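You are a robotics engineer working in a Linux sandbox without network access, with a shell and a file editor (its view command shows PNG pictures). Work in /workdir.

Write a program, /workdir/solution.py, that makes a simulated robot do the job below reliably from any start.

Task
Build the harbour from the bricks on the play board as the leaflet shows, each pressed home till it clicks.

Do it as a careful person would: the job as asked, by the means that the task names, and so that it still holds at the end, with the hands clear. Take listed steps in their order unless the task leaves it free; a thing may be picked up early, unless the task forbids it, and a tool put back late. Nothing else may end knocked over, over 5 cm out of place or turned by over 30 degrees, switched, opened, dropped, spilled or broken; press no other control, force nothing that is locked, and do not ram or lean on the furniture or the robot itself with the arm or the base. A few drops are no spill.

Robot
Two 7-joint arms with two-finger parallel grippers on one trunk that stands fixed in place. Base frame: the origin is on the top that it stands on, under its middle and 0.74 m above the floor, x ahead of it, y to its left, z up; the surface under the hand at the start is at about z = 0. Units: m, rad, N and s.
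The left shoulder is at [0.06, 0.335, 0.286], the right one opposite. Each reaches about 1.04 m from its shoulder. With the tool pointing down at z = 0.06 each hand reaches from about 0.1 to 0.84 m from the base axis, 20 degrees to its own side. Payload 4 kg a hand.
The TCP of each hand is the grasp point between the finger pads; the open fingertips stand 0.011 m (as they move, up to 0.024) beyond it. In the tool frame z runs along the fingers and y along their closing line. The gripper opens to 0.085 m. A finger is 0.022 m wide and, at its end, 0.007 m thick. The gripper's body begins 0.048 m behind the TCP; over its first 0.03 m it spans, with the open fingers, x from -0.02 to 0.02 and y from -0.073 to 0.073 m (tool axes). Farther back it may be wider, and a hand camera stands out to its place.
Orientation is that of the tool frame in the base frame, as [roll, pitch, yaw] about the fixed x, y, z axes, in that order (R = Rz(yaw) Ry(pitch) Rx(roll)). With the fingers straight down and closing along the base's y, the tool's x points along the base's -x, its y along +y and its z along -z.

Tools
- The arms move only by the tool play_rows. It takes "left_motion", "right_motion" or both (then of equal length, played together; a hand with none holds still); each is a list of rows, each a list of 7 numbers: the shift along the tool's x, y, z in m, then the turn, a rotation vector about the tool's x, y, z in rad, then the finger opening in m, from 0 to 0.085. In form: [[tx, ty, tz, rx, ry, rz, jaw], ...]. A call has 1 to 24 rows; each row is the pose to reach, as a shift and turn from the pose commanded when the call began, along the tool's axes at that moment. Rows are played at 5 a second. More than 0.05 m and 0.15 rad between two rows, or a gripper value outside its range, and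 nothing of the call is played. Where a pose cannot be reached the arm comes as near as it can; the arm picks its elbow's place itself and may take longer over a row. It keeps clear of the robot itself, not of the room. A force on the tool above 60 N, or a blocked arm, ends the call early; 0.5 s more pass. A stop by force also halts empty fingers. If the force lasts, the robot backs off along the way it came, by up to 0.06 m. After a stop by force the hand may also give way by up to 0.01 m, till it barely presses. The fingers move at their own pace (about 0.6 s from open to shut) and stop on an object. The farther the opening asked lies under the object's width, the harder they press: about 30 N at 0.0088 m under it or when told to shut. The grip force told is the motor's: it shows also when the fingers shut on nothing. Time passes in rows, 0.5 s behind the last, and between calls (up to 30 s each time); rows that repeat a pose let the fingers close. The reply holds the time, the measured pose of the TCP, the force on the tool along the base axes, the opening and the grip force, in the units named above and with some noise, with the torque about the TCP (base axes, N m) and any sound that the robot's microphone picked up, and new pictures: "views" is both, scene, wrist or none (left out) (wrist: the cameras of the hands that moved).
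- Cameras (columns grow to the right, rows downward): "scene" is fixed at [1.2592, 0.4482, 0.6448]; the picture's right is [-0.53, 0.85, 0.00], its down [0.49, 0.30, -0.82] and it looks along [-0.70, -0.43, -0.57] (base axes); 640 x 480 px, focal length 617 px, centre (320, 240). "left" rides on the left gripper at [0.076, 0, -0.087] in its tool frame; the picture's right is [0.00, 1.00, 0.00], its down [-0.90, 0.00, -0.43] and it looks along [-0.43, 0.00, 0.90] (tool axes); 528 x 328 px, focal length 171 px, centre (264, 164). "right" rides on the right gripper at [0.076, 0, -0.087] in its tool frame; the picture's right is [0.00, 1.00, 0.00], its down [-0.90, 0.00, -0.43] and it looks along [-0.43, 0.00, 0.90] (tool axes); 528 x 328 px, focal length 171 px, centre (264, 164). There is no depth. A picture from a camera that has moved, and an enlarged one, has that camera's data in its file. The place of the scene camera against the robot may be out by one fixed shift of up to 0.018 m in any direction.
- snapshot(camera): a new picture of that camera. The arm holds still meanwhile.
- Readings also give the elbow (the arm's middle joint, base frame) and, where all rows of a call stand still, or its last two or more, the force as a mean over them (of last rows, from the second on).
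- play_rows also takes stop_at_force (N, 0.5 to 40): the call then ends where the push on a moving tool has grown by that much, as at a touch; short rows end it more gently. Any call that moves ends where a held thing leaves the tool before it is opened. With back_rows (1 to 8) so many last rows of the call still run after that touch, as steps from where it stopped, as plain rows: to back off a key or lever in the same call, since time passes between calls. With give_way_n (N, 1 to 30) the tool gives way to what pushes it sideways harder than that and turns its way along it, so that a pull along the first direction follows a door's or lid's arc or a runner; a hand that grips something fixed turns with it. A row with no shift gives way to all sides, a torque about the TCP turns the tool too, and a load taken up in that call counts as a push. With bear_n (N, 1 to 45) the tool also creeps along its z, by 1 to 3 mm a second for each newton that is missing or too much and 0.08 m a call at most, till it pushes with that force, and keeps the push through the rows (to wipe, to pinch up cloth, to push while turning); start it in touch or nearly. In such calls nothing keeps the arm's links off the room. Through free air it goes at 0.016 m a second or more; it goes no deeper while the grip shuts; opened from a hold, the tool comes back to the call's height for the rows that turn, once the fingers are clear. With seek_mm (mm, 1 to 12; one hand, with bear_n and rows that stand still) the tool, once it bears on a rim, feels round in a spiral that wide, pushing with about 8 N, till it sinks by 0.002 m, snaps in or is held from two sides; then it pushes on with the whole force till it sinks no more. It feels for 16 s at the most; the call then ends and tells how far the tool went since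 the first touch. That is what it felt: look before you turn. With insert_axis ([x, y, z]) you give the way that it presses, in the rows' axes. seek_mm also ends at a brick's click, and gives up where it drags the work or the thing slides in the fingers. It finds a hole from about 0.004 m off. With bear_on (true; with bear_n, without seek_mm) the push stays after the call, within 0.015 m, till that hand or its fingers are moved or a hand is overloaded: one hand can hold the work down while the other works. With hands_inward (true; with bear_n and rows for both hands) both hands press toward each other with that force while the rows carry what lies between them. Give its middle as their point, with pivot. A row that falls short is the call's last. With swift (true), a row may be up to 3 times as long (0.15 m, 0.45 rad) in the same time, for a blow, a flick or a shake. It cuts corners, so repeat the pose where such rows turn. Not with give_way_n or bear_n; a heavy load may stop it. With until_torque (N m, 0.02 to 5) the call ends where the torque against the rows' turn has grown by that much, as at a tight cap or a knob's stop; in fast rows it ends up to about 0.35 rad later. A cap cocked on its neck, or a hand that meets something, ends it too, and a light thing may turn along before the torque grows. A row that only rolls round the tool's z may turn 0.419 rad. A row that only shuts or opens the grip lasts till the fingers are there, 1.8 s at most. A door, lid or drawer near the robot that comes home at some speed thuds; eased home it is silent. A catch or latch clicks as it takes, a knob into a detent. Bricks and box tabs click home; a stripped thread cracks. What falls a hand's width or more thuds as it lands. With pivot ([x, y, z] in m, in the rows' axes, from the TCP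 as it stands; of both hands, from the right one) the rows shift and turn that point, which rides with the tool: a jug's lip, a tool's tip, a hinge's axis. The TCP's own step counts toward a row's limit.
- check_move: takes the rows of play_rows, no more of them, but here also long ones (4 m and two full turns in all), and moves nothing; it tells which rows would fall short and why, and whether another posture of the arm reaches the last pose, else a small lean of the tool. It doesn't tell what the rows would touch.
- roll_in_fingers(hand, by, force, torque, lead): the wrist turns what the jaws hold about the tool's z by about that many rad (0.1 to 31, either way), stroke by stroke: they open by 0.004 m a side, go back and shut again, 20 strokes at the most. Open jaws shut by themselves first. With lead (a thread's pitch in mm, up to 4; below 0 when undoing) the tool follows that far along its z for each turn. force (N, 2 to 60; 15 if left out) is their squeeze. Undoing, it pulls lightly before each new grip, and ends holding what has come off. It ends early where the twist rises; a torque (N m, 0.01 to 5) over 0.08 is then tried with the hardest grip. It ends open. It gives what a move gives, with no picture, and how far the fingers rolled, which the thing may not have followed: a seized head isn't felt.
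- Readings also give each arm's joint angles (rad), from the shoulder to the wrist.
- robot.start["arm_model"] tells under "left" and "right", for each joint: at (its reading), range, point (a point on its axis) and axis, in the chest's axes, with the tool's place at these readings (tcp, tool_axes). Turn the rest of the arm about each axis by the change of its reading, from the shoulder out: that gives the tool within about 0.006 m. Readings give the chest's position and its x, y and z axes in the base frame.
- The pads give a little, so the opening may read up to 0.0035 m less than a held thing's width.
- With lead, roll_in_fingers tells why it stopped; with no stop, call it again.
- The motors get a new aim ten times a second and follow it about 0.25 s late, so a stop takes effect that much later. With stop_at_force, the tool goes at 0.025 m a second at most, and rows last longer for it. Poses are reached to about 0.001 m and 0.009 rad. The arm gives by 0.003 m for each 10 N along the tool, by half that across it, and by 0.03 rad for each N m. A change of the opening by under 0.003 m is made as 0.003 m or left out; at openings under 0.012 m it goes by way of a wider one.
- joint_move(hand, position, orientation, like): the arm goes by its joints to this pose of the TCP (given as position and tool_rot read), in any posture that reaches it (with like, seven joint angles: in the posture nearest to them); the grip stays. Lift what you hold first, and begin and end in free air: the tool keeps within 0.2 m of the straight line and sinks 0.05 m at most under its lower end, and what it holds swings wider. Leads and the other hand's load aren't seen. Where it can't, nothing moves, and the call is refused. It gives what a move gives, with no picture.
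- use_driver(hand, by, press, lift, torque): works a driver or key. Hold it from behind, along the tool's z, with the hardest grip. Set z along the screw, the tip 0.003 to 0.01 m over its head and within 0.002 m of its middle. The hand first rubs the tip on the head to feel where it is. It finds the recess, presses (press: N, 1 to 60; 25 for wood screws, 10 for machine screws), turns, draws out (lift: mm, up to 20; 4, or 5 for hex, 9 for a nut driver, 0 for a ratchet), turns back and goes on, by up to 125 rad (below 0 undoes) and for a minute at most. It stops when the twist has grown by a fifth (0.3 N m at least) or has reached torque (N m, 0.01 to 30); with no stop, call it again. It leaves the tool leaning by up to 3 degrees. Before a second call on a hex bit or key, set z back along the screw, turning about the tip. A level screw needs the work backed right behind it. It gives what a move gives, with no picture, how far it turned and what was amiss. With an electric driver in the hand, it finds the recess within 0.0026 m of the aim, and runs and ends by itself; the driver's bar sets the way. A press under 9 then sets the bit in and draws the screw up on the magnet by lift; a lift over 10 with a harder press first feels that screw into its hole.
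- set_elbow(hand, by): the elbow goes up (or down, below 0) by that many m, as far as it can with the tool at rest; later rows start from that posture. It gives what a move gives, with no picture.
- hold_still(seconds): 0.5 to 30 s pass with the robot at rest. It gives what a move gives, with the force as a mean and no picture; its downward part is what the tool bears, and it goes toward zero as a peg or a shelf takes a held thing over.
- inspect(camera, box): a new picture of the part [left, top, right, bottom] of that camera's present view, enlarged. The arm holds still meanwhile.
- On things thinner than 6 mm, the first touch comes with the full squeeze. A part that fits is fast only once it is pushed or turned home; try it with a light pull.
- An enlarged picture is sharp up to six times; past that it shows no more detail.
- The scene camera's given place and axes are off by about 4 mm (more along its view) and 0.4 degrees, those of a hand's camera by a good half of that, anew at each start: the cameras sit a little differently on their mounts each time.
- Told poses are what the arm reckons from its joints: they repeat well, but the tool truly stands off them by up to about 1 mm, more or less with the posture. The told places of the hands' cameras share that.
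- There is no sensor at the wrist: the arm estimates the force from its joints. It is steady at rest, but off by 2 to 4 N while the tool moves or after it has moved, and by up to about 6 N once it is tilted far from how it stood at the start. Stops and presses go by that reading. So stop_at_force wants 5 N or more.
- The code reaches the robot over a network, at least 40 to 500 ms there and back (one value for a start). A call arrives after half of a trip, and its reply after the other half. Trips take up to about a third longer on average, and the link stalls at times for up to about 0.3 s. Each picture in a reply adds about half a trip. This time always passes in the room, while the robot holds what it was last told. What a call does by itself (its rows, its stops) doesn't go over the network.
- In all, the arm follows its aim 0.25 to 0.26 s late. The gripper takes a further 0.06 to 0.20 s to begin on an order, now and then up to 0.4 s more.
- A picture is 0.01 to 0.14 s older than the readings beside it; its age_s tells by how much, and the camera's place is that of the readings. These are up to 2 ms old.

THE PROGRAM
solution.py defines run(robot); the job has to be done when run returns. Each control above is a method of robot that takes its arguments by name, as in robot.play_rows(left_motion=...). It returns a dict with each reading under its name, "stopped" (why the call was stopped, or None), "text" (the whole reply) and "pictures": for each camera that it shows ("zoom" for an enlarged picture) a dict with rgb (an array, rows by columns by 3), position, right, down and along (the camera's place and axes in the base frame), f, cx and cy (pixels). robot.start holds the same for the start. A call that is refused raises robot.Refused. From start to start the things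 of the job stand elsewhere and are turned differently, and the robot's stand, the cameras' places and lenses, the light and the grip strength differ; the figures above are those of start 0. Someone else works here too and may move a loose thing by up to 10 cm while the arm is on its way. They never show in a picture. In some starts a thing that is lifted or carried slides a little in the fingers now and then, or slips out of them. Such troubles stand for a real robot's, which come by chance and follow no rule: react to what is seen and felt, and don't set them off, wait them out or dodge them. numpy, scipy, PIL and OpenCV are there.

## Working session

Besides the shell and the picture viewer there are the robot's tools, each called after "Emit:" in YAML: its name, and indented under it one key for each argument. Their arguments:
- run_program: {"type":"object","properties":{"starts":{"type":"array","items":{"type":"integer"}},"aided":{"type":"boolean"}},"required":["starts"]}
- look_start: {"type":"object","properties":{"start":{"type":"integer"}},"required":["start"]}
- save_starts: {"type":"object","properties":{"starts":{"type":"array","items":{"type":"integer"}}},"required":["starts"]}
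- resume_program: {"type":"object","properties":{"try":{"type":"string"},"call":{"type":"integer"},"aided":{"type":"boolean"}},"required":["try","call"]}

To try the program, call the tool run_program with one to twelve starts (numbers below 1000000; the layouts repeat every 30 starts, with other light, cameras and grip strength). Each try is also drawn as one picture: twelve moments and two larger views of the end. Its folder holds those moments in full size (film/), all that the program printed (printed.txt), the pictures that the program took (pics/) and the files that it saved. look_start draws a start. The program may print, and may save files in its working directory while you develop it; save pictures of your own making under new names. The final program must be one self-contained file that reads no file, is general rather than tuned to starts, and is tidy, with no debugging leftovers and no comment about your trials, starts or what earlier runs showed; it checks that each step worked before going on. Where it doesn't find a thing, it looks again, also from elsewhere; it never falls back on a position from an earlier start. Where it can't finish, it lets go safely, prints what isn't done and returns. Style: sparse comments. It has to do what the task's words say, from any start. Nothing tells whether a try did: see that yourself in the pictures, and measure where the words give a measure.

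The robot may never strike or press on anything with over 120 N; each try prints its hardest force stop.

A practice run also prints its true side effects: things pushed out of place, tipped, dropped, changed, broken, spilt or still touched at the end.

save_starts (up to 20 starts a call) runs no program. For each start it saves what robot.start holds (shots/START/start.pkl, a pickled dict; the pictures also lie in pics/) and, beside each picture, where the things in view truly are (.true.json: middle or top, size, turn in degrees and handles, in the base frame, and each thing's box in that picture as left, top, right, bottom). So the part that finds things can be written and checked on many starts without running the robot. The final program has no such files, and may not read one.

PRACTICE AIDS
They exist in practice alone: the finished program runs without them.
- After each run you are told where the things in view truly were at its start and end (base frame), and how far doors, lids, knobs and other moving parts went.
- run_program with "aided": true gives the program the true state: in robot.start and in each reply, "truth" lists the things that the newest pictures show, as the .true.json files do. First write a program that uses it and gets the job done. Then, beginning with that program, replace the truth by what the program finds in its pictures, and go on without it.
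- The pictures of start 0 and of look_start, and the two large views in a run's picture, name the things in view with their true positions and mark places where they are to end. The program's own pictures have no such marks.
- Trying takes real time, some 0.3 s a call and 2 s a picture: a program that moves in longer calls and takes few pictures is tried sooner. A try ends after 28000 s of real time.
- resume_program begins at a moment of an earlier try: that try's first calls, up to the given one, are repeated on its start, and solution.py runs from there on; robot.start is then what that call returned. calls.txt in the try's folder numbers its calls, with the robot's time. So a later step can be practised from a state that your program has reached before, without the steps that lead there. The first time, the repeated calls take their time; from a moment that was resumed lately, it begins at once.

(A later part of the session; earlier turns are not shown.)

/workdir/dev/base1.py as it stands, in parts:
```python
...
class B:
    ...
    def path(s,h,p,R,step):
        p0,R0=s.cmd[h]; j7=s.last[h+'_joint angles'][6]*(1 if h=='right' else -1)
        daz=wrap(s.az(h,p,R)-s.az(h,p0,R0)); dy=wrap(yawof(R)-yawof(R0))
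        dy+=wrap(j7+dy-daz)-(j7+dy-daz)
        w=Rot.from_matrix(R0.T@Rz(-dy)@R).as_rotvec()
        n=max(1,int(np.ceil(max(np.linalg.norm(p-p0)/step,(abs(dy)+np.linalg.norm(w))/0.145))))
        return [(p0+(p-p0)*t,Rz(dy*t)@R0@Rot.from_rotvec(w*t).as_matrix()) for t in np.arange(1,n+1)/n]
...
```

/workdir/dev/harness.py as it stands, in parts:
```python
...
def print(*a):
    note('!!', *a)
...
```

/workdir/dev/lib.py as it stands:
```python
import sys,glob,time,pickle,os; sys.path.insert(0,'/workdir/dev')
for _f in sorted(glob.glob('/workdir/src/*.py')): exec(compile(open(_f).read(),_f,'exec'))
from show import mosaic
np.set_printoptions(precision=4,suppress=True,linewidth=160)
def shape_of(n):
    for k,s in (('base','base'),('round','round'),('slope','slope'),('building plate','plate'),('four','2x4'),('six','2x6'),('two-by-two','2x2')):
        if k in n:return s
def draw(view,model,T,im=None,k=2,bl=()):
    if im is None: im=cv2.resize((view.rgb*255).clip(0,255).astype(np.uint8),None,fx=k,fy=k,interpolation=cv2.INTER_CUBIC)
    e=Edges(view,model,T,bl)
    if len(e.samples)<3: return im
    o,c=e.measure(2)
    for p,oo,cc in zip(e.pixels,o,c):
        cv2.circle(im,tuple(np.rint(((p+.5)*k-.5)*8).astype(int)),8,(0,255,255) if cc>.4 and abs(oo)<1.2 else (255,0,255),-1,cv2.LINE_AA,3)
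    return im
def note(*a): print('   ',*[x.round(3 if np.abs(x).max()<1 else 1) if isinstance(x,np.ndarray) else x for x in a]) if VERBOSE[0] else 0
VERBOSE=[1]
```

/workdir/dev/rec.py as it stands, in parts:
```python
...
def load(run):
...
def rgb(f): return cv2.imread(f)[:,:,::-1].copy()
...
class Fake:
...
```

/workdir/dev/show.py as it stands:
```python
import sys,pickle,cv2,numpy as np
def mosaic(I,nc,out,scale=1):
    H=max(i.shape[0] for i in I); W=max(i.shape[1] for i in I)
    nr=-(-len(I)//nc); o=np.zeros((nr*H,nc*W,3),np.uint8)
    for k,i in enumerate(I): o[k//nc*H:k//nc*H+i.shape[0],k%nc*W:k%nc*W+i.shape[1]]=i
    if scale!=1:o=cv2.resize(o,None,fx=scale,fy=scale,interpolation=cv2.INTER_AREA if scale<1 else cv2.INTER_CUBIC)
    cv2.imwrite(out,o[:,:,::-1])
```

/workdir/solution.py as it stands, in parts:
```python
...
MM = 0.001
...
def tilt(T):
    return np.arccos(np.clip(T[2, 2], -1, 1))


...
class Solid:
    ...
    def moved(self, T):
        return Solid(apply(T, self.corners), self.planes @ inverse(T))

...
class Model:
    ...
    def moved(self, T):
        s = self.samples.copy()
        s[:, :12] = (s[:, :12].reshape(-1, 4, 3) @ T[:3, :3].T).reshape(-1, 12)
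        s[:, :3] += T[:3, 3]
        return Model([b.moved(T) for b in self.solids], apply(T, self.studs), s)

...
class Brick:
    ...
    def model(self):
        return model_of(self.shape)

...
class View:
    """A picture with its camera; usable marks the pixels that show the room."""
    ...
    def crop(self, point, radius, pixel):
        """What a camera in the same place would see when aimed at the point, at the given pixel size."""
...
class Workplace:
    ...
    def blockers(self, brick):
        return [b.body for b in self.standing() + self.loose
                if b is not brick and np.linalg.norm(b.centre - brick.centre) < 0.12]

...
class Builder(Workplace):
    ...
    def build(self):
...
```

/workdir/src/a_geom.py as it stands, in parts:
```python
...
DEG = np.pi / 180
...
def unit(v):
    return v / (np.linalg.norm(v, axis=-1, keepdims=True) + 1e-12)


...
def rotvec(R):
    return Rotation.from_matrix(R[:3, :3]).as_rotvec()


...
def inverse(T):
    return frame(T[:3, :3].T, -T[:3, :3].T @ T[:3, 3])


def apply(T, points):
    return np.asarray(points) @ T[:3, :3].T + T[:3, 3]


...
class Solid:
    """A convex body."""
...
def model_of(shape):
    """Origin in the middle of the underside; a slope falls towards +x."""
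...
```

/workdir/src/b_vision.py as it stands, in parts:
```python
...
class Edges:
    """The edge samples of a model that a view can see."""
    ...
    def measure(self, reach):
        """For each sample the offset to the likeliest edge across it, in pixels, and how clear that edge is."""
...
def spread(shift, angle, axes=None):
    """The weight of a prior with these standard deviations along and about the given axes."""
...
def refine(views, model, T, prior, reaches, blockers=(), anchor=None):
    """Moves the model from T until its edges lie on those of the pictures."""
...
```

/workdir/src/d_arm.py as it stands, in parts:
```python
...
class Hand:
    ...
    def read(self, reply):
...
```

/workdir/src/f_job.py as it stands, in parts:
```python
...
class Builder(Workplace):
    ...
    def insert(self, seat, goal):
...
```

```bash
cd /workdir; awk -F'[][ ]' '$2>=280 && $2<=325' runs/011_start0/log.txt | cut -c1-130; echo; awk -F'[][ ]' '$2>=225 && $2<=260' runs/011_start12/log.txt | cut -c1-130
```

```text
[280 422] at grasp [ 0.267 -0.765  0.164] [ 0.8 -0.9  1.7]
[281 424] gripped 31.6 31.5 [ 0.8 -0.9  1.6]
[283 426] held 0.82 [0.606 0.054 0.63 ] [ 0.175 -0.898 -0.135]
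[286 430] held 0.82 [ 0.044 -0.059 -0.108] [-0.105  0.063 -0.01 ]
[286 430] plate 0.81 1.91 [ 0.104 -0.236 -0.598]
[288 434] held 0.69 [ 0.705  0.056 -0.779] [ 0.131 -0.628  0.119]
[288 434] plate 0.8 1.76 [-0.026  0.257 -0.14 ]
[289 435] poised [0.191 0.459 0.057] [-0.242 -0.155  0.168]
[290 437] press [ 0.391 -0.441  0.557] [-1.2 -1.5  9.5] False
[291 438] press [ 0.391 -0.441  0.557] [-1.6 -2.1 16.2] False
[292 440] press [ 0.491 -0.441  0.157] [-0.7 -3.1 23.3] False
[293 441] press [ 0.691 -0.541 -0.443] [-1.8 -3.6 30.3] True
[295 444] SOUND heard: pop
[297 445] plate 0.81 2.23 [-1.3  0.7  0.3]
[297 445] seated 0.88 [-0.178 -0.172  0.992] [ 0.3 -1.3  0. ]
[297 445] === seat 10 black slope
[297 445] plan left black slope [0.606 0.286 0.019] cost 1.1 lean 0 hold 0 [ 0.   0.  29.1]
[302 454] close black slope 0.83 1.0 [ 0.049 -0.171  0.   ] t0
[303 457] at grasp [ 0.191 -0.266 -0.136] [ 0.6 -0.9  1.1]
[304 459] gripped 31.6 31.5 [ 0.3 -0.1  1.4]
[306 462] held 0.86 [-0.3  0.  -1.1] [-0.2 -1.4 -0.1]
[309 466] held 0.81 [-0.094 -0.045 -0.181] [ 0.085  0.3   -0.01 ]
[309 466] plate 0.79 2.01 [ 0.09  -0.493  0.094]
[311 470] held 0.71 [0.289 0.019 0.345] [ 0.134 -0.049 -0.006]
[311 470] plate 0.77 1.93 [ 0.319 -0.002 -0.186]
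[312 472] poised [-0.408 -0.37  -0.145] [ 0.061  0.078 -0.09 ]
[313 474] press [0.2 0.6 2.4] [-1.6 -0.3 10.4] False
[314 475] press [-0.008  0.53  -0.345] [-1.5 -1.2 13.6] True
[316 477] SOUND heard: pop
[318 479] plate 0.77 2.14 [-0.1 -1.2  0.5]
[318 479] seated 0.78 [ 0.168  0.017 -0.044] [-0.424  0.523 -0.071]
[318 479] === seat 11 black slope
[318 479] plan right black slope [ 0.562 -0.158  0.019] cost 1.1 lean 0 hold 0 [ 0.   0.  29.1]
[323 489] close black slope 0.83 1.0 [-0.281  0.094  0.   ] t0
[324 492] at grasp [-0.008  0.071  0.264] [-0.1 -0.2  3.1]
[325 494] gripped 31.6 31.5 [-0.2 -0.1  3.1]

[226 299] held 0.82 [ 1.1  0.  -0.4] [ 0.151 -0.231 -0.028]
[229 302] held 0.81 [-0.039  0.003  0.131] [-0.013  0.106 -0.028]
[229 302] plate 0.84 2.07 [-0.378  0.002  0.046]
[231 305] held 0.79 [-0.311  0.04   0.498] [ 0.098 -0.779  0.115]
[231 305] plate 0.84 1.75 [ 0.805 -0.154 -0.075]
[232 306] poised [-0.567 -0.051 -0.   ] [0.193 0.045 0.09 ]
[233 308] press [0.9 0.7 5.8] [-2.  -1.2 14. ] False
[234 309] press [1.  0.7 5.6] [-2.6 -1.1 22.1] False
[235 310] press [1.2 0.5 4.6] [-3.  -1.8 30.1] False
[236 312] press [1.  0.5 4.4] [-2.9 -2.  37.1] False
[238 313] held 0.79 [0.643 0.12  0.432] [ 0.2 -2.6  0.3]
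[238 313] plate 0.85 1.85 [-0.04  -0.349  0.228]
[238 313] no click [2.3 1.3 4.8]
[242 316] held 0.75 [ 0.11   0.041 -0.148] [0.201 0.119 0.087]
[242 316] plate 0.83 2.1 [-0.75   0.25  -0.154]
[244 319] held 0.79 [-0.146  0.039  0.443] [ 0.153 -0.518 -0.073]
[244 319] plate 0.84 1.87 [ 0.446 -0.051 -0.038]
[245 321] poised [-0.739  0.135 -0.042] [-0.249  0.087 -0.241]
[246 322] poised [ 0.461  0.135 -0.142] [ 0.263  0.145 -0.185]
[247 323] press [0.5 0.4 5.5] [-1.4 -0.6 15.7] False
[248 324] press [0.4 0.4 5.5] [-2.5 -0.7 24.1] False
[249 325] press [0.8 0.7 4.5] [-3.7 -0.2 29.6] False
[250 326] press [0.8 0.6 4.3] [-3.8 -1.4 37.2] False
[252 328] held 0.84 [ 0.526 -0.002  0.553] [ 0.1 -2.9 -0.2]
[252 328] plate 0.84 1.91 [0.408 0.521 0.083]
[252 328] no click [1.4 0.4 4.7]
[256 332] plate 0.7 5.29 [-0.778  0.058  0.183]
[260 335] held 0.8 [ 0.232 -0.035 -0.389] [-0.108 -0.045  0.14 ]
[260 335] plate 0.81 2.08 [ 0.6 -0.2 -1. ]
```

```bash
cd /workdir; cat > dev/q.py <<'EOF'
import sys; sys.path.insert(0,'/workdir/dev')
from rec import *
import numpy as np
np.set_printoptions(precision=4,suppress=True,linewidth=200)
st,C,M=load(sys.argv[1]); a,b=int(sys.argv[2]),int(sys.argv[3])
for i in range(a,b+1):
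    n,k,r=C[i-1]
    h='left' if 'left_motion' in k or k.get('camera')=='left' else 'right'
    rows=k.get(h+'_motion')
    print(i,n,h,(len(rows),np.round(rows[-1],4).tolist()) if rows else '', np.array(r.get(h+'_position',0)), r.get(h+'_contact_force'), r.get(h+'_opening'), [l for l in r.get('text','').splitlines() if 'heard' in l], (r.get('stopped') or '')[:60])
    if len(sys.argv)>4 and r.get('truth'):
        for t in r['truth']:
            if any(w in t['name'] for w in sys.argv[4:]): print('      ',t['name'],t.get('centre'),t.get('tilt'),t.get('yaw'))
EOF
python3 dev/q.py 011_start0 291 297 'green two' 'yellow two-by-four'; python3 dev/q.py 011_start0 313 318 'black two' 'red two-by-four';  python3 dev/q.py 011_start12 283 290 'green two'
```

```text
291 play_rows right (2, [-0.0008, 0.0007, 0.0047, 0.0, 0.0, 0.0, 0.0]) [ 0.5075 -0.021   0.0832] [-1.4, -1.8, 17.7] 0.0316 [] 
       yellow two-by-four brick [0.523, -0.027, 0.046] 0 156.0
       green two-by-two sloped brick [0.537, -0.034, 0.066] 0 -24.0
       green two-by-two sloped brick [0.508, -0.021, 0.066] 2 156.0
292 play_rows right (2, [-0.0009, 0.0008, 0.005, 0.0, 0.0, 0.0, 0.0]) [ 0.5076 -0.021   0.0828] [-0.5, -2.8, 24.8] 0.0316 [] 
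       yellow two-by-four brick [0.523, -0.027, 0.046] 0 156.0
       green two-by-two sloped brick [0.537, -0.034, 0.066] 0 -24.0
       green two-by-two sloped brick [0.508, -0.021, 0.066] 1 156.0
293 play_rows right (2, [-0.0009, 0.0009, 0.0051, 0.0, 0.0, 0.0, 0.0]) [ 0.5078 -0.0211  0.0822] [-1.6, -3.3, 31.8] 0.0316 ['heard: click'] 
       yellow two-by-four brick [0.523, -0.027, 0.046] 0 156.0
       green two-by-two sloped brick [0.537, -0.034, 0.066] 0 -24.0
       green two-by-two sloped brick [0.508, -0.021, 0.066] 0 156.0
294 play_rows right (4, [0.0046, -0.0038, -0.0192, 0.0, 0.0, 0.0, 0.0]) [ 0.5083 -0.021   0.0823] [0.1, -0.5, 2.5] 0.0316 [] 
       yellow two-by-four brick [0.523, -0.027, 0.046] 0 156.0
       green two-by-two sloped brick [0.538, -0.034, 0.066] 0 -24.0
       green two-by-two sloped brick [0.509, -0.021, 0.066] 0 156.0
295 play_rows right (1, [0.0, 0.0, 0.0, 0.0, 0.0, 0.0, 0.0386]) [ 0.5086 -0.0209  0.0824] [0.5, -0.2, 2.7] 0.0384 ['heard: pop'] 
       yellow two-by-four brick [0.523, -0.028, 0.046] 0 156.0
       green two-by-two sloped brick [0.538, -0.034, 0.066] 0 -24.0
       green two-by-two sloped brick [0.509, -0.021, 0.066] 1 156.0
296 play_rows right (4, [0.0012, 0.0003, -0.045, 0.0, 0.0, 0.0, 0.0386]) [ 0.508  -0.0212  0.1274] [1.0, 0.5, 0.9] 0.0384 [] 
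       yellow two-by-four brick [0.523, -0.028, 0.046] 0 156.0
       green two-by-two sloped brick [0.538, -0.034, 0.066] 0 -24.0
       green two-by-two sloped brick [0.509, -0.021, 0.066] 1 156.0
297 inspect right  0 None None [] 
       yellow two-by-four brick [0.523, -0.028, 0.046] 0 156.0
       green two-by-two sloped brick [0.538, -0.034, 0.066] 0 -24.0
       green two-by-two sloped brick [0.509, -0.021, 0.066] 1 156.0
313 play_rows left (6, [-0.0011, -0.0009, 0.0114, -0.0011, -0.0014, 0.0016, 0.0]) [ 0.5964 -0.0597  0.1048] [-0.7, -0.2, 11.1] 0.0316 [] 
       red two-by-four brick [0.582, -0.053, 0.046] 0 156.0
       red two-by-four brick [0.582, -0.053, 0.066] 0 156.0
       black two-by-two sloped brick [0.562, -0.157, 0.021] 0 -137.0
       black two-by-two sloped brick [0.597, -0.06, 0.087] 1 -24.0
314 play_rows left (2, [-0.001, 0.0, 0.0056, 0.0, 0.0, 0.0, 0.0]) [ 0.5962 -0.0598  0.1021] [-0.6, -1.1, 14.3] 0.0316 ['heard: click'] 
       red two-by-four brick [0.582, -0.053, 0.046] 0 156.0
       red two-by-four brick [0.582, -0.053, 0.066] 0 156.0
       black two-by-two sloped brick [0.562, -0.157, 0.021] 0 -137.0
       black two-by-two sloped brick [0.597, -0.06, 0.085] 1 -24.0
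315 play_rows left (2, [0.0023, -0.0002, -0.0103, 0.0, 0.0, 0.0, 0.0]) [ 0.596  -0.0591  0.1023] [0.6, -1.3, 2.5] 0.0316 [] 
       red two-by-four brick [0.581, -0.053, 0.046] 0 156.0
       red two-by-four brick [0.581, -0.053, 0.066] 0 156.0
       black two-by-two sloped brick [0.562, -0.157, 0.021] 0 -137.0
       black two-by-two sloped brick [0.596, -0.059, 0.085] 1 -24.0
316 play_rows left (1, [0.0, 0.0, 0.0, 0.0, 0.0, 0.0, 0.0386]) [ 0.5963 -0.0592  0.1022] [1.7, -0.2, 0.7] 0.0384 ['heard: pop'] 
       red two-by-four brick [0.582, -0.053, 0.046] 0 156.0
       red two-by-four brick [0.582, -0.053, 0.066] 0 156.0
       black two-by-two sloped brick [0.562, -0.157, 0.021] 0 -137.0
       black two-by-two sloped brick [0.597, -0.059, 0.085] 1 -24.0
317 play_rows left (4, [-0.001, 0.0003, -0.045, 0.0, 0.0, 0.0, 0.0386]) [ 0.5961 -0.0592  0.1481] [1.1, -0.2, 0.1] 0.0384 [] 
       red two-by-four brick [0.582, -0.053, 0.046] 0 156.0
       red two-by-four brick [0.582, -0.053, 0.066] 0 156.0
       black two-by-two sloped brick [0.562, -0.157, 0.021] 0 -137.0
       black two-by-two sloped brick [0.597, -0.059, 0.085] 1 -24.0
318 inspect left  0 None None [] 
       red two-by-four brick [0.582, -0.053, 0.046] 0 156.0
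       red two-by-four brick [0.582, -0.053, 0.066] 0 156.0
       black two-by-two sloped brick [0.562, -0.157, 0.021] 0 -137.0
       black two-by-two sloped brick [0.597, -0.059, 0.085] 1 -24.0
283 play_rows right (9, [0.0008, 0.0001, 0.0275, -0.0041, 0.0061, -0.0033, 0.0]) [ 0.5806 -0.0141  0.0917] [1.6, 0.9, 0.7] 0.0316 [] 
       green two-by-two sloped brick [0.548, -0.022, 0.066] 0 -165.0
       green two-by-two sloped brick [0.582, -0.013, 0.075] 1 14.0
284 inspect right  0 None None [] 
       green two-by-two sloped brick [0.548, -0.022, 0.066] 0 -165.0
       green two-by-two sloped brick [0.582, -0.013, 0.075] 1 14.0
285 play_rows right (1, [-0.0024, -0.0, 0.0026, -0.0035, -0.0107, -0.006, 0.0]) [ 0.5782 -0.0147  0.0879] [1.8, 0.8, 0.8] 0.0316 [] 
       green two-by-two sloped brick [0.548, -0.022, 0.066] 0 -165.0
       green two-by-two sloped brick [0.579, -0.014, 0.072] 1 15.0
286 play_rows right (6, [-0.0015, 0.0004, 0.0103, 0.0035, -0.0008, 0.004, 0.0]) [ 0.5788 -0.0145  0.0848] [-0.5, 0.2, 9.3] 0.0316 [] 
       green two-by-two sloped brick [0.548, -0.022, 0.066] 0 -166.0
       green two-by-two sloped brick [0.58, -0.014, 0.068] 1 15.0
287 play_rows right (2, [-0.0013, 0.0003, 0.0056, 0.0, 0.0, 0.0, 0.0]) [ 0.5785 -0.0147  0.0823] [0.2, -0.9, 12.7] 0.0316 ['heard: click'] 
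       green two-by-two sloped brick [0.548, -0.022, 0.066] 0 -166.0
       green two-by-two sloped brick [0.58, -0.014, 0.066] 1 15.0
288 play_rows right (2, [0.0032, -0.0007, -0.0103, 0.0, 0.0, 0.0, 0.0]) [ 0.5785 -0.0148  0.0827] [0.9, 0.8, -0.1] 0.0316 ['heard: pop'] 
       green two-by-two sloped brick [0.548, -0.022, 0.066] 0 -165.0
       green two-by-two sloped brick [0.579, -0.014, 0.066] 1 15.0
289 play_rows right (1, [0.0, 0.0, 0.0, 0.0, 0.0, 0.0, 0.0386]) [ 0.5793 -0.0145  0.0838] [1.5, 0.5, 0.6] 0.0384 [] 
       green two-by-two sloped brick [0.549, -0.022, 0.066] 0 -165.0
       green two-by-two sloped brick [0.58, -0.014, 0.066] 1 15.0
290 play_rows right (4, [0.0003, 0.0001, -0.045, 0.0, 0.0, 0.0, 0.0386]) [ 0.5794 -0.0146  0.1286] [0.2, 0.9, -0.1] 0.0384 [] 
       green two-by-two sloped brick [0.549, -0.022, 0.066] 0 -165.0
       green two-by-two sloped brick [0.58, -0.014, 0.066] 1 15.0
```

```bash
cd /workdir; cat > dev/sounds.py <<'EOF'
import sys,glob,pickle
from collections import Counter
for d in sorted(glob.glob(f'/workdir/runs/{sys.argv[1]}_*')):
    st,C=pickle.load(open(d+'/calls.pkl','rb'))
    print(d[14:],dict(Counter(l for n,k,r in C for l in r.get('text','').splitlines() if 'heard' in l)))
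EOF
python3 dev/sounds.py 011;python3 dev/sounds.py 010; for r in 011_start12 011_start0; do grep -E "=== seat|no click|pop|seated" runs/$r/log.txt | cut -c1-100 | tr '\n' ';' | sed 's/;\[[0-9 ]*\] === /\n/g; s/\[[0-9]* [0-9]*\]//g; s/  */ /g'; echo; done; awk -F'[][ ]' '$2>=260 && $2<=272' runs/011_start12/log.txt | cut -c1-130;  python3 dev/q.py 011_start12 231 236 'round' | grep -v 'black\|green'
```

```text
011_start0 {'heard: click': 16, 'heard: pop': 2}
011_start12 {'heard: click': 12, 'heard: pop': 1, 'heard: thud': 1}
011_start26 {'heard: click': 15}
010_start0 {}
010_start12 {}
010_start26 {'heard: click': 2}
 === seat 0 grey 2x4; seated 0.92 [-0.078 -0.091 -0.067] [-0.174 0.106 0.037]
seat 1 grey 2x4; seated 0.92 [-0.091 -0.049 -0.198] [-0.235 -0.01 0.037]
seat 2 grey 2x4; seated 0.9 [ 0.114 -0.068 0.153] [-0.183 0.144 0.012]
seat 3 red 2x4; seated 0.89 [ 0.2 -0.137 0.451] [ 0.105 0.103 -0.017]
seat 4 yellow 2x4; seated 0.91 [ 0.218 -0.142 0.187] [-0.266 -0.106 0.056]
seat 5 white round; seated 0.85 [0.297 0.096 0.681] [0.308 0.594 0.012]
seat 6 red 2x4; seated 0.9 [ 0.046 -0.169 0.24 ] [-0.082 -0.081 -0.017]
seat 7 red round; seated 0.83 [ 0.208 -0.025 0.257] [-0.006 0.242 0.065]
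seat 8 green slope; no click [2.3 1.3 4.8]; no click [1.4 0.4 4.7]; seated 0.89 [-0.072 0.085 0.215] [ 0.12 -0.77 0.032]
seat 9 green slope; SOUND heard: pop; seated 0.77 [ 0.007 -0.045 -0.083] [0.1 1.2 0. ]
seat 10 black slope; no click [1.1 0.1 3.8]; no click [1.8 0.9 4.7]; seated 0.9 [ 0.114 0.083 -0.143] [-0.208 -0.773 -0.019]
seat 11 black slope; seated 0.9 [-0.164 0.04 0.011] [0.2 1.2 0.1]
seat 12 white round;
 === seat 0 grey 2x4; seated 0.9 [-0.049 -0.106 0.125] [-0.044 -0.256 0.011]
seat 1 grey 2x4; seated 0.92 [-0.189 -0.062 0.592] [-0.097 0.049 -0.045]
seat 2 grey 2x4; seated 0.92 [-0.129 -0.087 0.565] [ 0.2 0.181 -0.02 ]
seat 3 red 2x4; seated 0.87 [-0.312 -0.071 0.336] [-0.054 0.123 0.044]
seat 4 yellow 2x4; seated 0.91 [-0.196 -0.09 0.463] [ 0.117 0.043 -0.048]
seat 5 white round; seated 0.83 [-0.268 0.055 0.318] [-0.095 -0.1 -0.048]
seat 6 red 2x4; seated 0.88 [-0.206 -0.113 0.219] [0.115 0.066 0.001]
seat 7 red round; seated 0.81 [ 0.016 -0.051 0.183] [ 0.326 -0.346 -0.001]
seat 8 green slope; seated 0.85 [0.123 0.005 0.071] [0.252 0.079 0.055]
seat 9 green slope; SOUND heard: pop; seated 0.88 [-0.178 -0.172 0.992] [ 0.3 -1.3 0. ]
seat 10 black slope; SOUND heard: pop; seated 0.78 [ 0.168 0.017 -0.044] [-0.424 0.523 -0.071]
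seat 11 black slope; seated 0.8 [ 0.093 -0.119 0.42 ] [ 0.5 -1.4 -0.1]
seat 12 white round; seated 0.84 [ 0.161 -0.214 0.335] [-0.032 0.255 0.009]
seat 13 yellow 2x2; no click [ 1.6 -1. 4. ]; seated 0.85 [-0.012 0.201 0.128] [-0.043 0.042 -0.079]
seat 14 red plate; no click [-0.6 0.1 -2. ]; seated 0.87 [ 0.423 -0.199 -0.454] [1.7 0.3 0.1]
seat 15 orange 2x6;
[260 335] held 0.8 [ 0.232 -0.035 -0.389] [-0.108 -0.045  0.14 ]
[260 335] plate 0.81 2.08 [ 0.6 -0.2 -1. ]
[262 338] held 0.8 [-0.113  0.037  0.424] [-0.015 -0.33  -0.003]
[262 338] plate 0.82 1.97 [ 0.216 -0.218  0.948]
[263 339] poised [ 0.02   0.071 -0.352] [0.262 0.045 0.492]
[264 341] press [-0.1 -0.1  1.6] [-2.8 -0.6  9.6] False
[265 342] press [ 0.12  -0.129  0.848] [-4.2 -1.7 17.4] False
[266 343] press [ 0.02  -0.029  0.848] [-4.  -1.4 25.8] False
[267 344] press [0.02  0.071 0.448] [-4.5 -1.2 31.8] True
[271 349] plate 0.82 2.54 [ 0.225 -0.328  0.024]
[271 349] seated 0.89 [-0.072  0.085  0.215] [ 0.12  -0.77   0.032]
[271 349] === seat 9 green slope
[271 349] plan right green slope [ 0.546 -0.347  0.017] cost 1.2 lean 1 hold 0 [ 0.   0.  29.1]
231 inspect right  0 None None [] 
       white round brick [0.495, 0.378, 0.021] 0 116.0
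       red round brick [0.64, 0.003, 0.066] 0 -75.0
       white round brick [0.64, 0.003, 0.046] 0 -75.0
232 play_rows right (1, [-0.0031, 0.0001, 0.0031, 0.0036, 0.0152, -0.0007, 0.0]) [ 0.5464 -0.0228  0.0878] [1.5, 0.7, 1.0] 0.0316 [] 
       white round brick [0.495, 0.378, 0.021] 0 116.0
       red round brick [0.64, 0.003, 0.066] 0 -75.0
       white round brick [0.64, 0.003, 0.046] 0 -75.0
233 play_rows right (6, [-0.0011, 0.0007, 0.0115, -0.0034, -0.0008, -0.0016, 0.0]) [ 0.5479 -0.022   0.0871] [-0.5, -0.5, 15.0] 0.0316 [] 
       white round brick [0.495, 0.378, 0.021] 0 116.0
       red round brick [0.64, 0.003, 0.066] 0 -75.0
       white round brick [0.64, 0.003, 0.046] 0 -75.0
234 play_rows right (2, [-0.0016, 0.0006, 0.0056, 0.0, 0.0, 0.0, 0.0]) [ 0.548  -0.022   0.0869] [-1.1, -0.4, 23.1] 0.0316 [] 
       white round brick [0.495, 0.378, 0.021] 0 116.0
       red round brick [0.64, 0.003, 0.066] 0 -75.0
       white round brick [0.64, 0.003, 0.046] 0 -75.0
235 play_rows right (2, [-0.0017, 0.0006, 0.0056, 0.0, 0.0, 0.0, 0.0]) [ 0.5482 -0.0222  0.0859] [-1.5, -1.1, 31.1] 0.0316 [] 
       white round brick [0.495, 0.378, 0.021] 0 116.0
       red round brick [0.64, 0.003, 0.066] 0 -75.0
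       white round brick [0.64, 0.003, 0.046] 0 -75.0
236 play_rows right (2, [-0.0019, 0.0005, 0.0054, 0.0, 0.0, 0.0, 0.0]) [ 0.548  -0.0222  0.0857] [-1.4, -1.3, 38.1] 0.0316 [] 
       white round brick [0.495, 0.378, 0.021] 0 116.0
       red round brick [0.64, 0.003, 0.066] 0 -75.0
       white round brick [0.64, 0.003, 0.046] 0 -75.0
```

```bash
cd /workdir; awk -F'[][ ]' '$2>=408 && $2<=436' runs/011_start0/log.txt | cut -c1-130;  python3 dev/q.py 011_start0 419 430 'building plate' | cut -c1-190; python3 - <<'EOF'
import pickle
st,C=pickle.load(open('/workdir/runs/011_start0/calls.pkl','rb'))
print([(i,l[7:]) for i,(n,k,r) in enumerate(C,1) for l in r.get('text','').splitlines() if 'heard' in l])
print(C[292][2]['text'][:1500]); print(C[292][2].keys())
EOF
grep '=== seat' runs/011_start0/log.txt | tr '\n' ' '
```

```text
[408 609] close red plate 0.91 1.0 [ 0.9 -0.5  1. ] t18
[409 612] at grasp [ 0.1 -0.4  1.2] [ 1.4 -0.1  2.9]
[410 614] gripped 31.6 31.5 [1.5 0.1 2.9]
[412 615] held 0.86 [-0.   1.  -0.7] [ 0.597 -0.334  0.4  ]
[416 622] held 0.88 [-0.006  0.413 -0.659] [ 0.227 -0.255 -0.143]
[416 622] plate 0.76 2.26 [-1.3  0.4  0.6]
[418 626] held 0.87 [ 0.074 -0.163  0.18 ] [-0.082 -0.171 -0.212]
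[418 626] plate 0.75 2.12 [ 0.212 -0.074 -0.393]
[419 627] poised [-0.05   0.041 -0.49 ] [ 0.009 -0.033  0.068]
[420 629] press [0.1 0.1 3.3] [-0.3 -0.4 13.1] False
[421 630] press [0.  0.2 2.9] [-1.5 -1.7 19.3] False
[422 632] press [0.  0.2 1.7] [-2.7 -1.7 27. ] False
[423 633] press [-0.9 -0.1 -5.4] [ 0.   0.7 23. ] False
[425 634] held 0.87 [-0.   1.1  3.7] [ 3.1 -0.1 -0.1]
[425 634] plate 0.74 2.07 [-0.053  0.001  0.147]
[425 634] no click [-0.6  0.1 -2. ]
[428 638] plate 0.77 2.41 [-0.158  0.01   0.024]
[428 638] seated 0.87 [ 0.423 -0.199 -0.454] [1.7 0.3 0.1]
[428 638] === seat 15 orange 2x6
[428 638] plan left orange 2x6 [0.715 0.178 0.019] cost 1.8 lean 0 hold 0 [ 0.   0.  31.3]
[433 648] close orange 2x6 0.87 1.0 [-0.12   0.146  0.   ] t0
[434 651] at grasp [-0.315 -0.24   0.264] [-0.3 -0.5  3.3]
[435 653] gripped 31.6 31.5 [0.4 1.  2.9]
419 play_rows right (1, [0.0001, 0.0001, 0.0027, -0.0002, 0.0006, -0.0012, 0.0]) [0.4507 0.0062 0.1438] [1.0, -0.3, 1.3] 0.0316 [] 
       red two-by-two building plate [0.451, 0.006, 0.124] 0 66.0
420 play_rows right (6, [-0.0016, -0.0007, 0.011, -0.0002, 0.0006, -0.0012, 0.0]) [0.4509 0.0063 0.1411] [0.7, -0.7, 14.4] 0.0316 [] 
       red two-by-two building plate [0.451, 0.006, 0.121] 0 66.0
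421 play_rows right (2, [-0.0011, -0.0005, 0.005, 0.0, 0.0, 0.0, 0.0]) [0.4508 0.0064 0.1407] [-0.5, -2.0, 20.6] 0.0316 [] 
       red two-by-two building plate [0.451, 0.006, 0.121] 0 66.0
422 play_rows right (2, [-0.0012, -0.0005, 0.0053, 0.0, 0.0, 0.0, 0.0]) [0.4508 0.0064 0.1395] [-1.7, -2.0, 28.3] 0.0316 [] 
       red two-by-two building plate [0.451, 0.006, 0.121] 0 66.0
423 play_rows right (2, [-0.0013, -0.0006, 0.005, 0.0, 0.0, 0.0, 0.0]) [0.4499 0.0061 0.1324] [1.0, 0.4, 24.3] 0.0316 [] 
       red two-by-two building plate [0.45, 0.006, 0.117] 1 66.0
424 play_rows right (3, [0.0047, 0.0015, -0.015, 0.0, 0.0, 0.0, 0.0]) [0.4502 0.0064 0.1325] [0.3, -0.4, 2.2] 0.0316 [] 
       red two-by-two building plate [0.45, 0.006, 0.117] 2 66.0
425 inspect right  0 None None [] 
       red two-by-two building plate [0.45, 0.006, 0.117] 2 66.0
426 play_rows right (1, [0.0, 0.0, 0.0, 0.0, 0.0, 0.0, 0.0386]) [0.4502 0.0064 0.1324] [0.5, -0.5, 1.6] 0.0388 [] 
       red two-by-two building plate [0.451, 0.006, 0.117] 2 66.0
427 play_rows right (4, [0.0004, 0.0003, -0.045, 0.0, 0.0, 0.0, 0.0386]) [0.4498 0.006  0.1779] [1.5, 0.0, 0.2] 0.0388 [] 
       red two-by-two building plate [0.451, 0.006, 0.117] 2 66.0
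428 inspect right  0 None None [] 
       red two-by-two building plate [0.451, 0.006, 0.117] 2 66.0
429 play_rows right (12, [-0.3534, 0.0302, -0.1861, 0.0007, -0.0156, 1.1479, 0.0386]) [ 0.3288 -0.3303  0.3595] [1.6, 0.2, 1.8] 0.0388 [] 
       red two-by-two building plate [0.451, 0.006, 0.117] 2 66.0
430 play_rows left (13, [0.3854, 0.1533, 0.2365, -0.0027, -0.0006, 1.3651, 0.0455]) [0.7145 0.1784 0.124 ] [1.0, -1.4, 2.1] 0.0456 [] 
       red two-by-two building plate [0.451, 0.006, 0.117] 2 66.0
[(51, 'click'), (73, 'click'), (142, 'click'), (165, 'click'), (187, 'click'), (207, 'click'), (230, 'click'), (250, 'click'), (271, 'click'), (293, 'click'), (295, 'pop'), (314, 'click'), (316, 'pop'), (337, 'click'), (357, 'click'), (399, 'click'), (442, 'click'), (451, 'click')]
clock: 440.8
left_position: [0.3288, 0.3301, 0.3597]
left_tool_rot: [-3.14, -0.003, 0.0]
left_contact_force: [2.4, -0.5, 0.7]
left_ft_torque: [0.31, 0.18, 0.25]
left_opening: 0.0392
left_finger_force: 0.1
left_joint angles: [0.621, -0.141, 0.532, 1.803, 0.073, 1.459, -0.101]
left_elbow: [0.0179, 0.368, 0.7031]
right_position: [0.5078, -0.0211, 0.0822]
right_tool_rot: [-3.129, -0.037, -0.419]
right_contact_force: [-1.6, -3.3, 31.8]
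right_ft_torque: [-0.14, 0.41, -0.02]
right_opening: 0.0316
right_finger_force: 29.4
right_joint angles: [0.592, 0.766, -0.04, 1.489, 0.07, 0.86, -1.086]
right_elbow: [0.305, -0.1721, 0.5891]
right joints allow a turn about the tool's z of: [2.793, -4.887]
chest position: [-0.0001, -0.0, 0.2857]
chest axes: [[1.0, 0.0, 0.0005], [0.0, 1.0, 0.0], [-0.0005, 0.0, 1.0]]
heard: click
dict_keys(['stopped', 'text', 'clock', 'left_position', 'left_tool_rot', 'left_contact_force', 'left_ft_torque', 'left_opening', 'left_finger_force', 'left_joint angles', 'left_elbow', 'right_position', 'right_tool_rot', 'right_contact_force', 'right_ft_torque', 'right_opening', 'right_finger_force', 'right_joint angles', 'right_elbow', "right joints allow a turn about the tool's z of", 'chest position', 'chest axes', 'heard', 'truth', 'pictures'])
[33 36] === seat 0 grey 2x4 [55 83] === seat 1 grey 2x4 [77 119] === seat 2 grey 2x4 [146 228] === seat 3 red 2x4 [169 260] === seat 4 yellow 2x4 [191 289] === seat 5 white round [211 319] === seat 6 red 2x4 [234 354] === seat 7 red round [254 381] === seat 8 green slope [275 414] === seat 9 green slope [297 445] === seat 10 black slope [318 479] === seat 11 black slope [341 516] === seat 12 white round [361 544] === seat 13 yellow 2x2 [403 598] === seat 14 red plate [428 638] === seat 15 orange 2x6 
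```

```bash
cd /workdir; cat > dev/q2.py <<'EOF'
from lib import *
from rec import *
import re
for run in sys.argv[1:]:
    st,C,M=load(run); log=open(f'runs/{run}/log.txt').read().splitlines()
    last=None
    for l in log:
        i=int(l[1:].split()[0]) if l.startswith('[') else 0
        if ' poised ' in l or '] press ' in l:
            n,k,r=C[i-1]; h='left' if 'left_motion' in k else 'right'
            R=Rotation.from_euler('xyz',r[h+'_tool_rot']).as_matrix(); f=np.array(r[h+'_contact_force']); tq=np.array(r[h+'_ft_torque'])
            if 'poised' in l: last=R,f,tq; print() if 0 else 0; continue
            p=np.array(r[h+'_position']); out=unit((p-(0.06,.335 if h=='left' else -.335,0))*(1,1,0)); B=np.c_[out,np.cross(Z,out),Z]
            if 'True' in l or (f-last[1])[2]>33: print(i,h[0],'r %.2f'%np.linalg.norm((p-(0.06,.335 if h=='left' else -.335,0))[:2]),'F',((f-last[1])@B).round(1),'rot',(rotvec(R@last[0].T)@B/DEG).round(2),'tq',((tq-last[2])@B).round(2),l.split()[-1])
EOF
PYTHONPATH=dev python3 dev/q2.py 011_start0 011_start12 | head -40
```

```text
Traceback (most recent call last):
  File "/workdir/dev/q2.py", line 1, in <module>
    from lib import *
  File "/workdir/dev/lib.py", line 2, in <module>
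    for _f in sorted(glob.glob('/workdir/src/*.py')): exec(compile(open(_f).read(),_f,'exec'))
                                                      ~~~~^^^^^^^^^^^^^^^^^^^^^^^^^^^^^^^^^^^^
  File "/workdir/src/a_geom.py", line 6, in <module>
    import cv2
ModuleNotFoundError: No module named 'cv2'
```

```bash
cd /workdir; echo $PYTHONPATH; export OMP_NUM_THREADS=1; python3 dev/q2.py 011_start0 011_start12 | head -40
```

```text
51 l r 0.64 F [-3.6  1.  29.9] rot [-0.32 -0.66  0.06] tq [0.1  0.31 0.13] True
73 r r 0.55 F [-2.8 -1.3 24.3] rot [ 0.3  -0.15 -0.06] tq [-0.09  0.08  0.01] True
142 l r 0.52 F [-1.5 -1.8 17.8] rot [-0.48 -0.44 -0.06] tq [0.19 0.24 0.  ] True
165 l r 0.65 F [-4.4 -0.6 35.2] rot [-0.2  -1.98 -0.58] tq [ 0.17  0.14 -0.09] True
187 l r 0.58 F [-2.7 -0.8 16.4] rot [-0.44 -0.17 -0.52] tq [ 0.1   0.29 -0.02] True
207 l r 0.51 F [-1.9 -1.1 16.6] rot [-0.08 -0.68  0.  ] tq [ 0.18 -0.06  0.13] True
230 r r 0.59 F [-2.1 -1.1 29.9] rot [-0.47 -1.08 -0.4 ] tq [-0.11  0.29  0.01] True
250 r r 0.52 F [-1.1  0.2 13.8] rot [ 0.05 -0.03 -0.46] tq [-0.    0.12 -0.13] True
271 r r 0.56 F [-2.2 -0.1 17.6] rot [-0.08 -0.4   0.46] tq [-0.07 -0.07  0.05] True
293 r r 0.55 F [-3.5 -1.9 30.3] rot [-0.16 -1.31  0.43] tq [0.08 0.44 0.15] True
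314 l r 0.67 F [-0.5 -1.9 13.6] rot [ 0.13 -0.56  0.  ] tq [ 0.4   0.22 -0.04] True
337 r r 0.58 F [-4.2 -0.5 30.6] rot [-0.13 -0.89  0.02] tq [-0.11  0.28  0.09] True
357 r r 0.52 F [-2.3  0.1 16.2] rot [ 0.1  -0.91  0.  ] tq [-0.13  0.15 -0.03] True
388 l r 0.51 F [-3.1 -0.  35.2] rot [-0.32 -1.4   0.33] tq [-0.02  0.29 -0.02] False
389 l r 0.51 F [-1.5  0.7 36.2] rot [-0.29 -1.52  0.45] tq [ 0.02  0.28 -0.01] False
399 l r 0.51 F [-1.3  1.4  8.2] rot [-0.21 -0.77  0.1 ] tq [-0.03 -0.15 -0.06] True
48 l r 0.57 F [-2.7  2.1 23.3] rot [-0.06 -0.67  0.4 ] tq [-0.52 -0.25 -0.04] True
69 l r 0.61 F [-5.5  1.  22.4] rot [0.28 0.06 0.  ] tq [-0.02 -0.38  0.15] True
92 r r 0.65 F [-5.9 -1.4 29.1] rot [-0.23 -0.83 -0.  ] tq [ 0.52 -0.17  0.24] True
114 r r 0.53 F [-2.2  0.9 31.7] rot [ 0.43 -0.52 -0.11] tq [-0.1   0.37 -0.06] True
137 r r 0.59 F [-3.2  0.9 29.6] rot [-0.24 -0.4   0.11] tq [ 0.1   0.16 -0.12] True
157 r r 0.67 F [-1.   0.5 13. ] rot [ 0.07 -0.57  0.46] tq [-0.32 -0.15  0.03] True
194 r r 0.53 F [-2.   0.6 24.4] rot [-0.04 -0.65 -0.4 ] tq [ 0.24  0.38 -0.16] True
214 r r 0.67 F [-3.5 -0.3 14.8] rot [-0.49 -0.29 -0.  ] tq [ 0.07 -0.11 -0.2 ] True
236 r r 0.58 F [-3.5 -0.1 37.1] rot [-0.26 -1.18  0.  ] tq [0.13 0.19 0.16] False
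250 r r 0.58 F [-4.   0.9 37.2] rot [-0.58 -1.02 -0.53] tq [-0.27  0.28  0.14] False
267 r r 0.58 F [-4.4  1.4 31.8] rot [-0.67 -0.56  0.57] tq [-0.35  0.29 -0.21] True
287 r r 0.61 F [-2.3 -0.6 11.9] rot [ 0.21 -0.54 -0.17] tq [ 0.21 -0.27 -0.17] True
309 r r 0.52 F [-4.5 -1.2 37.2] rot [ 0.71 -1.24  0.09] tq [-0.04  0.12  0.03] False
322 r r 0.52 F [-3.2 -0.6 36.8] rot [ 0.42 -1.63 -0.5 ] tq [-0.01  0.42 -0.01] False
338 r r 0.52 F [-2.6  0.3 24.8] rot [ 0.08 -0.58  0.6 ] tq [-0.    0.21  0.27] True
362 l r 0.59 F [-3.3 -2.3 34. ] rot [ 0.25 -0.33 -0.11] tq [ 0.15  0.32 -0.03] False
363 l r 0.59 F [-0.8 -2.  28. ] rot [ 0.44 -0.55 -0.11] tq [ 0.4  -0.22 -0.16] True
```

```bash
cd /workdir; export OMP_NUM_THREADS=1; cat > dev/replay.py <<'EOF'
# replays a run with the source it was made with (runs/X/solution.py if there) and calls hooks
from lib import *
from rec import *
def replay(run,upto=10**9):
    VERBOSE[0]=0
    r=Fake(run,upto); b=Builder(r)
    try: b.build()
    except End as e: print(run,e)
    return b
EOF
ls runs/011_start0 | head; cat > dev/collect.py <<'EOF'
from lib import *
from rec import *
import lib
VERBOSE[0]=0
out=[]
class B(Builder):
    def standing_proud(s,hand,seat):
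        look=s.look; got=[]
        def spy(*a):
            v=look(*a); got.append(View(v.rgb,v.pose,v.f,v.centre,v.usable.copy())); return v
        s.look=spy; r=Builder.standing_proud(s,hand,seat); del s.look
        b=seat.moved(s.plate); out.append(('seated',got[0].crop(b.centre,b.model.radius+.012,.2*MM),b.shape,b.pose,[x.planes for x in s.blockers(b)],b.colour)); return r
    def take(s,g):
        look=s.look; got=[]
        def spy(*a):
            v=look(*a); got.append(v); return v
        s.look=spy
        try: r=Builder.take(s,g)
        finally: del s.look
        if r and tilt(g.brick.pose)<.01: b=g.brick; out.append(('close',got[1].crop(b.centre,b.model.radius+.012,.2*MM),b.shape,b.pose,[x.planes for x in s.blockers(b)],b.colour))
        return r
for run,n in (('011_start0',430),('011_start12',375),('011_start26',435)):
    try: B(Fake(run,n)).build()
    except End as e: print(run,e,len(out))
pickle.dump([(t,(v.rgb.astype(np.float16),v.pose,v.f,v.centre,v.usable),*r) for t,v,*r in out],open('dev/crops.pkl','wb'))
EOF
time python3 dev/collect.py | grep -v again
```

```text
calls.pkl
calls.txt
film
film.png
log.txt
pics
printed.txt
solution.py
011_start0 end 29
011_start12 end 50
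011_start26 end 79
real	2m16.440s
user	2m14.687s
sys	0m1.317s
```

```bash
cd /workdir; export OMP_NUM_THREADS=1; cat > dev/q3.py <<'EOF'
from lib import *
D=pickle.load(open('dev/crops.pkl','rb'))
from collections import defaultdict
S=defaultdict(list); E=defaultdict(list)
for t,(rgb,pose,f,c,us),shape,T,bl,col in D:
    v=View(rgb.astype(np.float32),pose,f,c,us); m=model_of(shape); bl=[Solid(None,p) for p in bl]
    fit=refine([v],m,T,spread([.004,.004,.003],.12),(6,5,4,3,3,2.5,2,2,2),bl)
    d=inverse(T)@fit.pose; toward=unit((v.eye-T[:3,3])*(1,1,0)); r=rotvec(fit.pose@inverse(T))/DEG
    S[shape,t].append([rotvec(d)[0]/DEG,rotvec(d)[1]/DEG,r@np.cross(Z,toward),r@toward,(apply(d,m.centre)-m.centre)[2]/MM])
    fit=refine([v],m,T,spread([.004,.004,.003],[.0005,.0005,.1]),(4,3,3,2.5,2,2,2),bl)
    e=Edges(v,m,fit.pose,bl); o,cl=e.measure(4)
    for s,ct,oo,cc in zip(e.samples,e.contour,o,cl):
        if cc>.5 and shape!='round':
            key=('rim','hole')[int(s[12])-2] if s[12]>=2 else tuple(sorted(tuple(np.abs(n).round(1)*(np.sign(n[0]) if shape=='slope' else 1,1,np.sign(n[2]))+0) for n in (s[6:9],s[9:12])))
            E[shape if shape=='slope' else 'box',str(key).replace('np.float64','').replace('(','').replace(')','')].append((oo*.2,ct))
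for k in sorted(S): print(k,len(S[k]),np.mean(S[k],0).round(2),np.std(S[k],0).round(2))
for k in sorted(E):
    a=np.array(E[k]); print(k,*[f'{n} {m.sum()} {np.median(a[m,0]):.2f}' for n,m in (('contour',a[:,1]>0),('inner',a[:,1]==0)) if m.sum()>8])
EOF
python3 dev/q3.py
```

```text
('2x2', 'close') 2 [ 0.26  0.26  0.56  0.26 -0.62] [0.07 0.55 0.24 0.04 0.43]
('2x2', 'seated') 2 [ 0.19 -0.2   0.21 -0.19 -0.17] [0.01 0.03 0.03 0.01 0.33]
('2x4', 'close') 16 [ 0.23 -0.01  0.15 -0.05 -0.31] [0.17 0.17 0.09 0.28 0.4 ]
('2x4', 'seated') 18 [-0.19  0.14 -0.12  0.06  0.36] [0.16 0.2  0.21 0.24 0.25]
('plate', 'close') 1 [-0.3   0.09  0.09 -0.3  -0.31] [0. 0. 0. 0. 0.]
('plate', 'seated') 2 [ 1.17 -0.02  1.17  0.03 -0.52] [0.87 0.16 0.87 0.15 0.13]
('round', 'close') 9 [ 0.18  0.38  0.41 -0.06 -0.15] [0.17 0.14 0.11 0.2  0.66]
('round', 'seated') 8 [-0.08 -0.08 -0.04  0.12  0.49] [0.24 0.41 0.38 0.28 0.51]
('slope', 'close') 9 [ 0.11 -0.43  0.28 -0.04 -0.22] [0.27 0.56 0.65 0.29 0.48]
('slope', 'seated') 12 [ 0.12  0.14  1.39 -0.14  0.24] [0.41 1.93 1.36 0.4  0.46]
('box', '0.0, 0.0, -1.0, 0.0, 1.0, 0.0') contour 26 -0.29
('box', '0.0, 0.0, -1.0, 1.0, 0.0, 0.0') contour 316 -0.05
('box', '0.0, 0.0, 1.0, 0.0, 1.0, 0.0') contour 1840 0.03 inner 37 -0.26
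('box', '0.0, 0.0, 1.0, 1.0, 0.0, 0.0') contour 505 -0.01 inner 409 -0.06
('box', '0.0, 1.0, 0.0, 1.0, 0.0, 0.0') contour 516 -0.04
('box', 'hole') inner 3574 -0.01
('box', 'rim') inner 3408 -0.00
('slope', '-1.0, 0.0, 0.0, 0.0, 0.0, -1.0') contour 52 -0.01
('slope', '-1.0, 0.0, 0.0, 0.0, 0.0, 1.0') contour 126 -0.01 inner 91 0.00
('slope', '-1.0, 0.0, 0.0, 0.0, 1.0, 0.0') contour 96 -0.06
('slope', '0.0, 0.0, -1.0, 1.0, 0.0, 0.0') contour 71 -0.02
('slope', '0.0, 0.0, 1.0, 0.0, 1.0, 0.0') contour 247 0.01
('slope', '0.0, 0.0, 1.0, 0.6, 0.0, 0.8') inner 265 0.05
('slope', '0.0, 1.0, 0.0, 0.6, 0.0, 0.8') contour 327 0.02
('slope', '0.0, 1.0, 0.0, 1.0, 0.0, 0.0') contour 34 -0.04
('slope', '0.6, 0.0, 0.8, 1.0, 0.0, 0.0') contour 124 0.39 inner 117 -0.37
('slope', 'hole') inner 492 0.03
('slope', 'rim') inner 483 -0.00
```

```bash
cd /workdir; export OMP_NUM_THREADS=1; for L in 6.9 7.2; do sed -i "s/^SLOPE_LIP = .*/SLOPE_LIP = $L * MM/" src/a_geom.py; echo $L; python3 dev/q3.py | grep -E "^\('slope', '(close|seated|0.6)"; done
```

```text
6.9
('slope', 'close') 9 [ 0.11 -0.22 -0.1  -0.06 -0.54] [0.28 0.57 0.6  0.29 0.52]
('slope', 'seated') 12 [ 0.2  -0.1   0.69 -0.09  0.13] [0.36 0.87 0.54 0.4  0.39]
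('slope', '0.6, 0.0, 0.8, 1.0, 0.0, 0.0') contour 126 0.06 inner 117 -0.07
7.2
('slope', 'close') 9 [ 0.13  0.11  0.02 -0.03 -0.63] [0.26 0.36 0.38 0.28 0.63]
('slope', 'seated') 12 [ 0.16 -0.05  0.49 -0.12  0.12] [0.44 0.66 0.45 0.45 0.45]
('slope', '0.6, 0.0, 0.8, 1.0, 0.0, 0.0') contour 126 0.02 inner 117 -0.01
```

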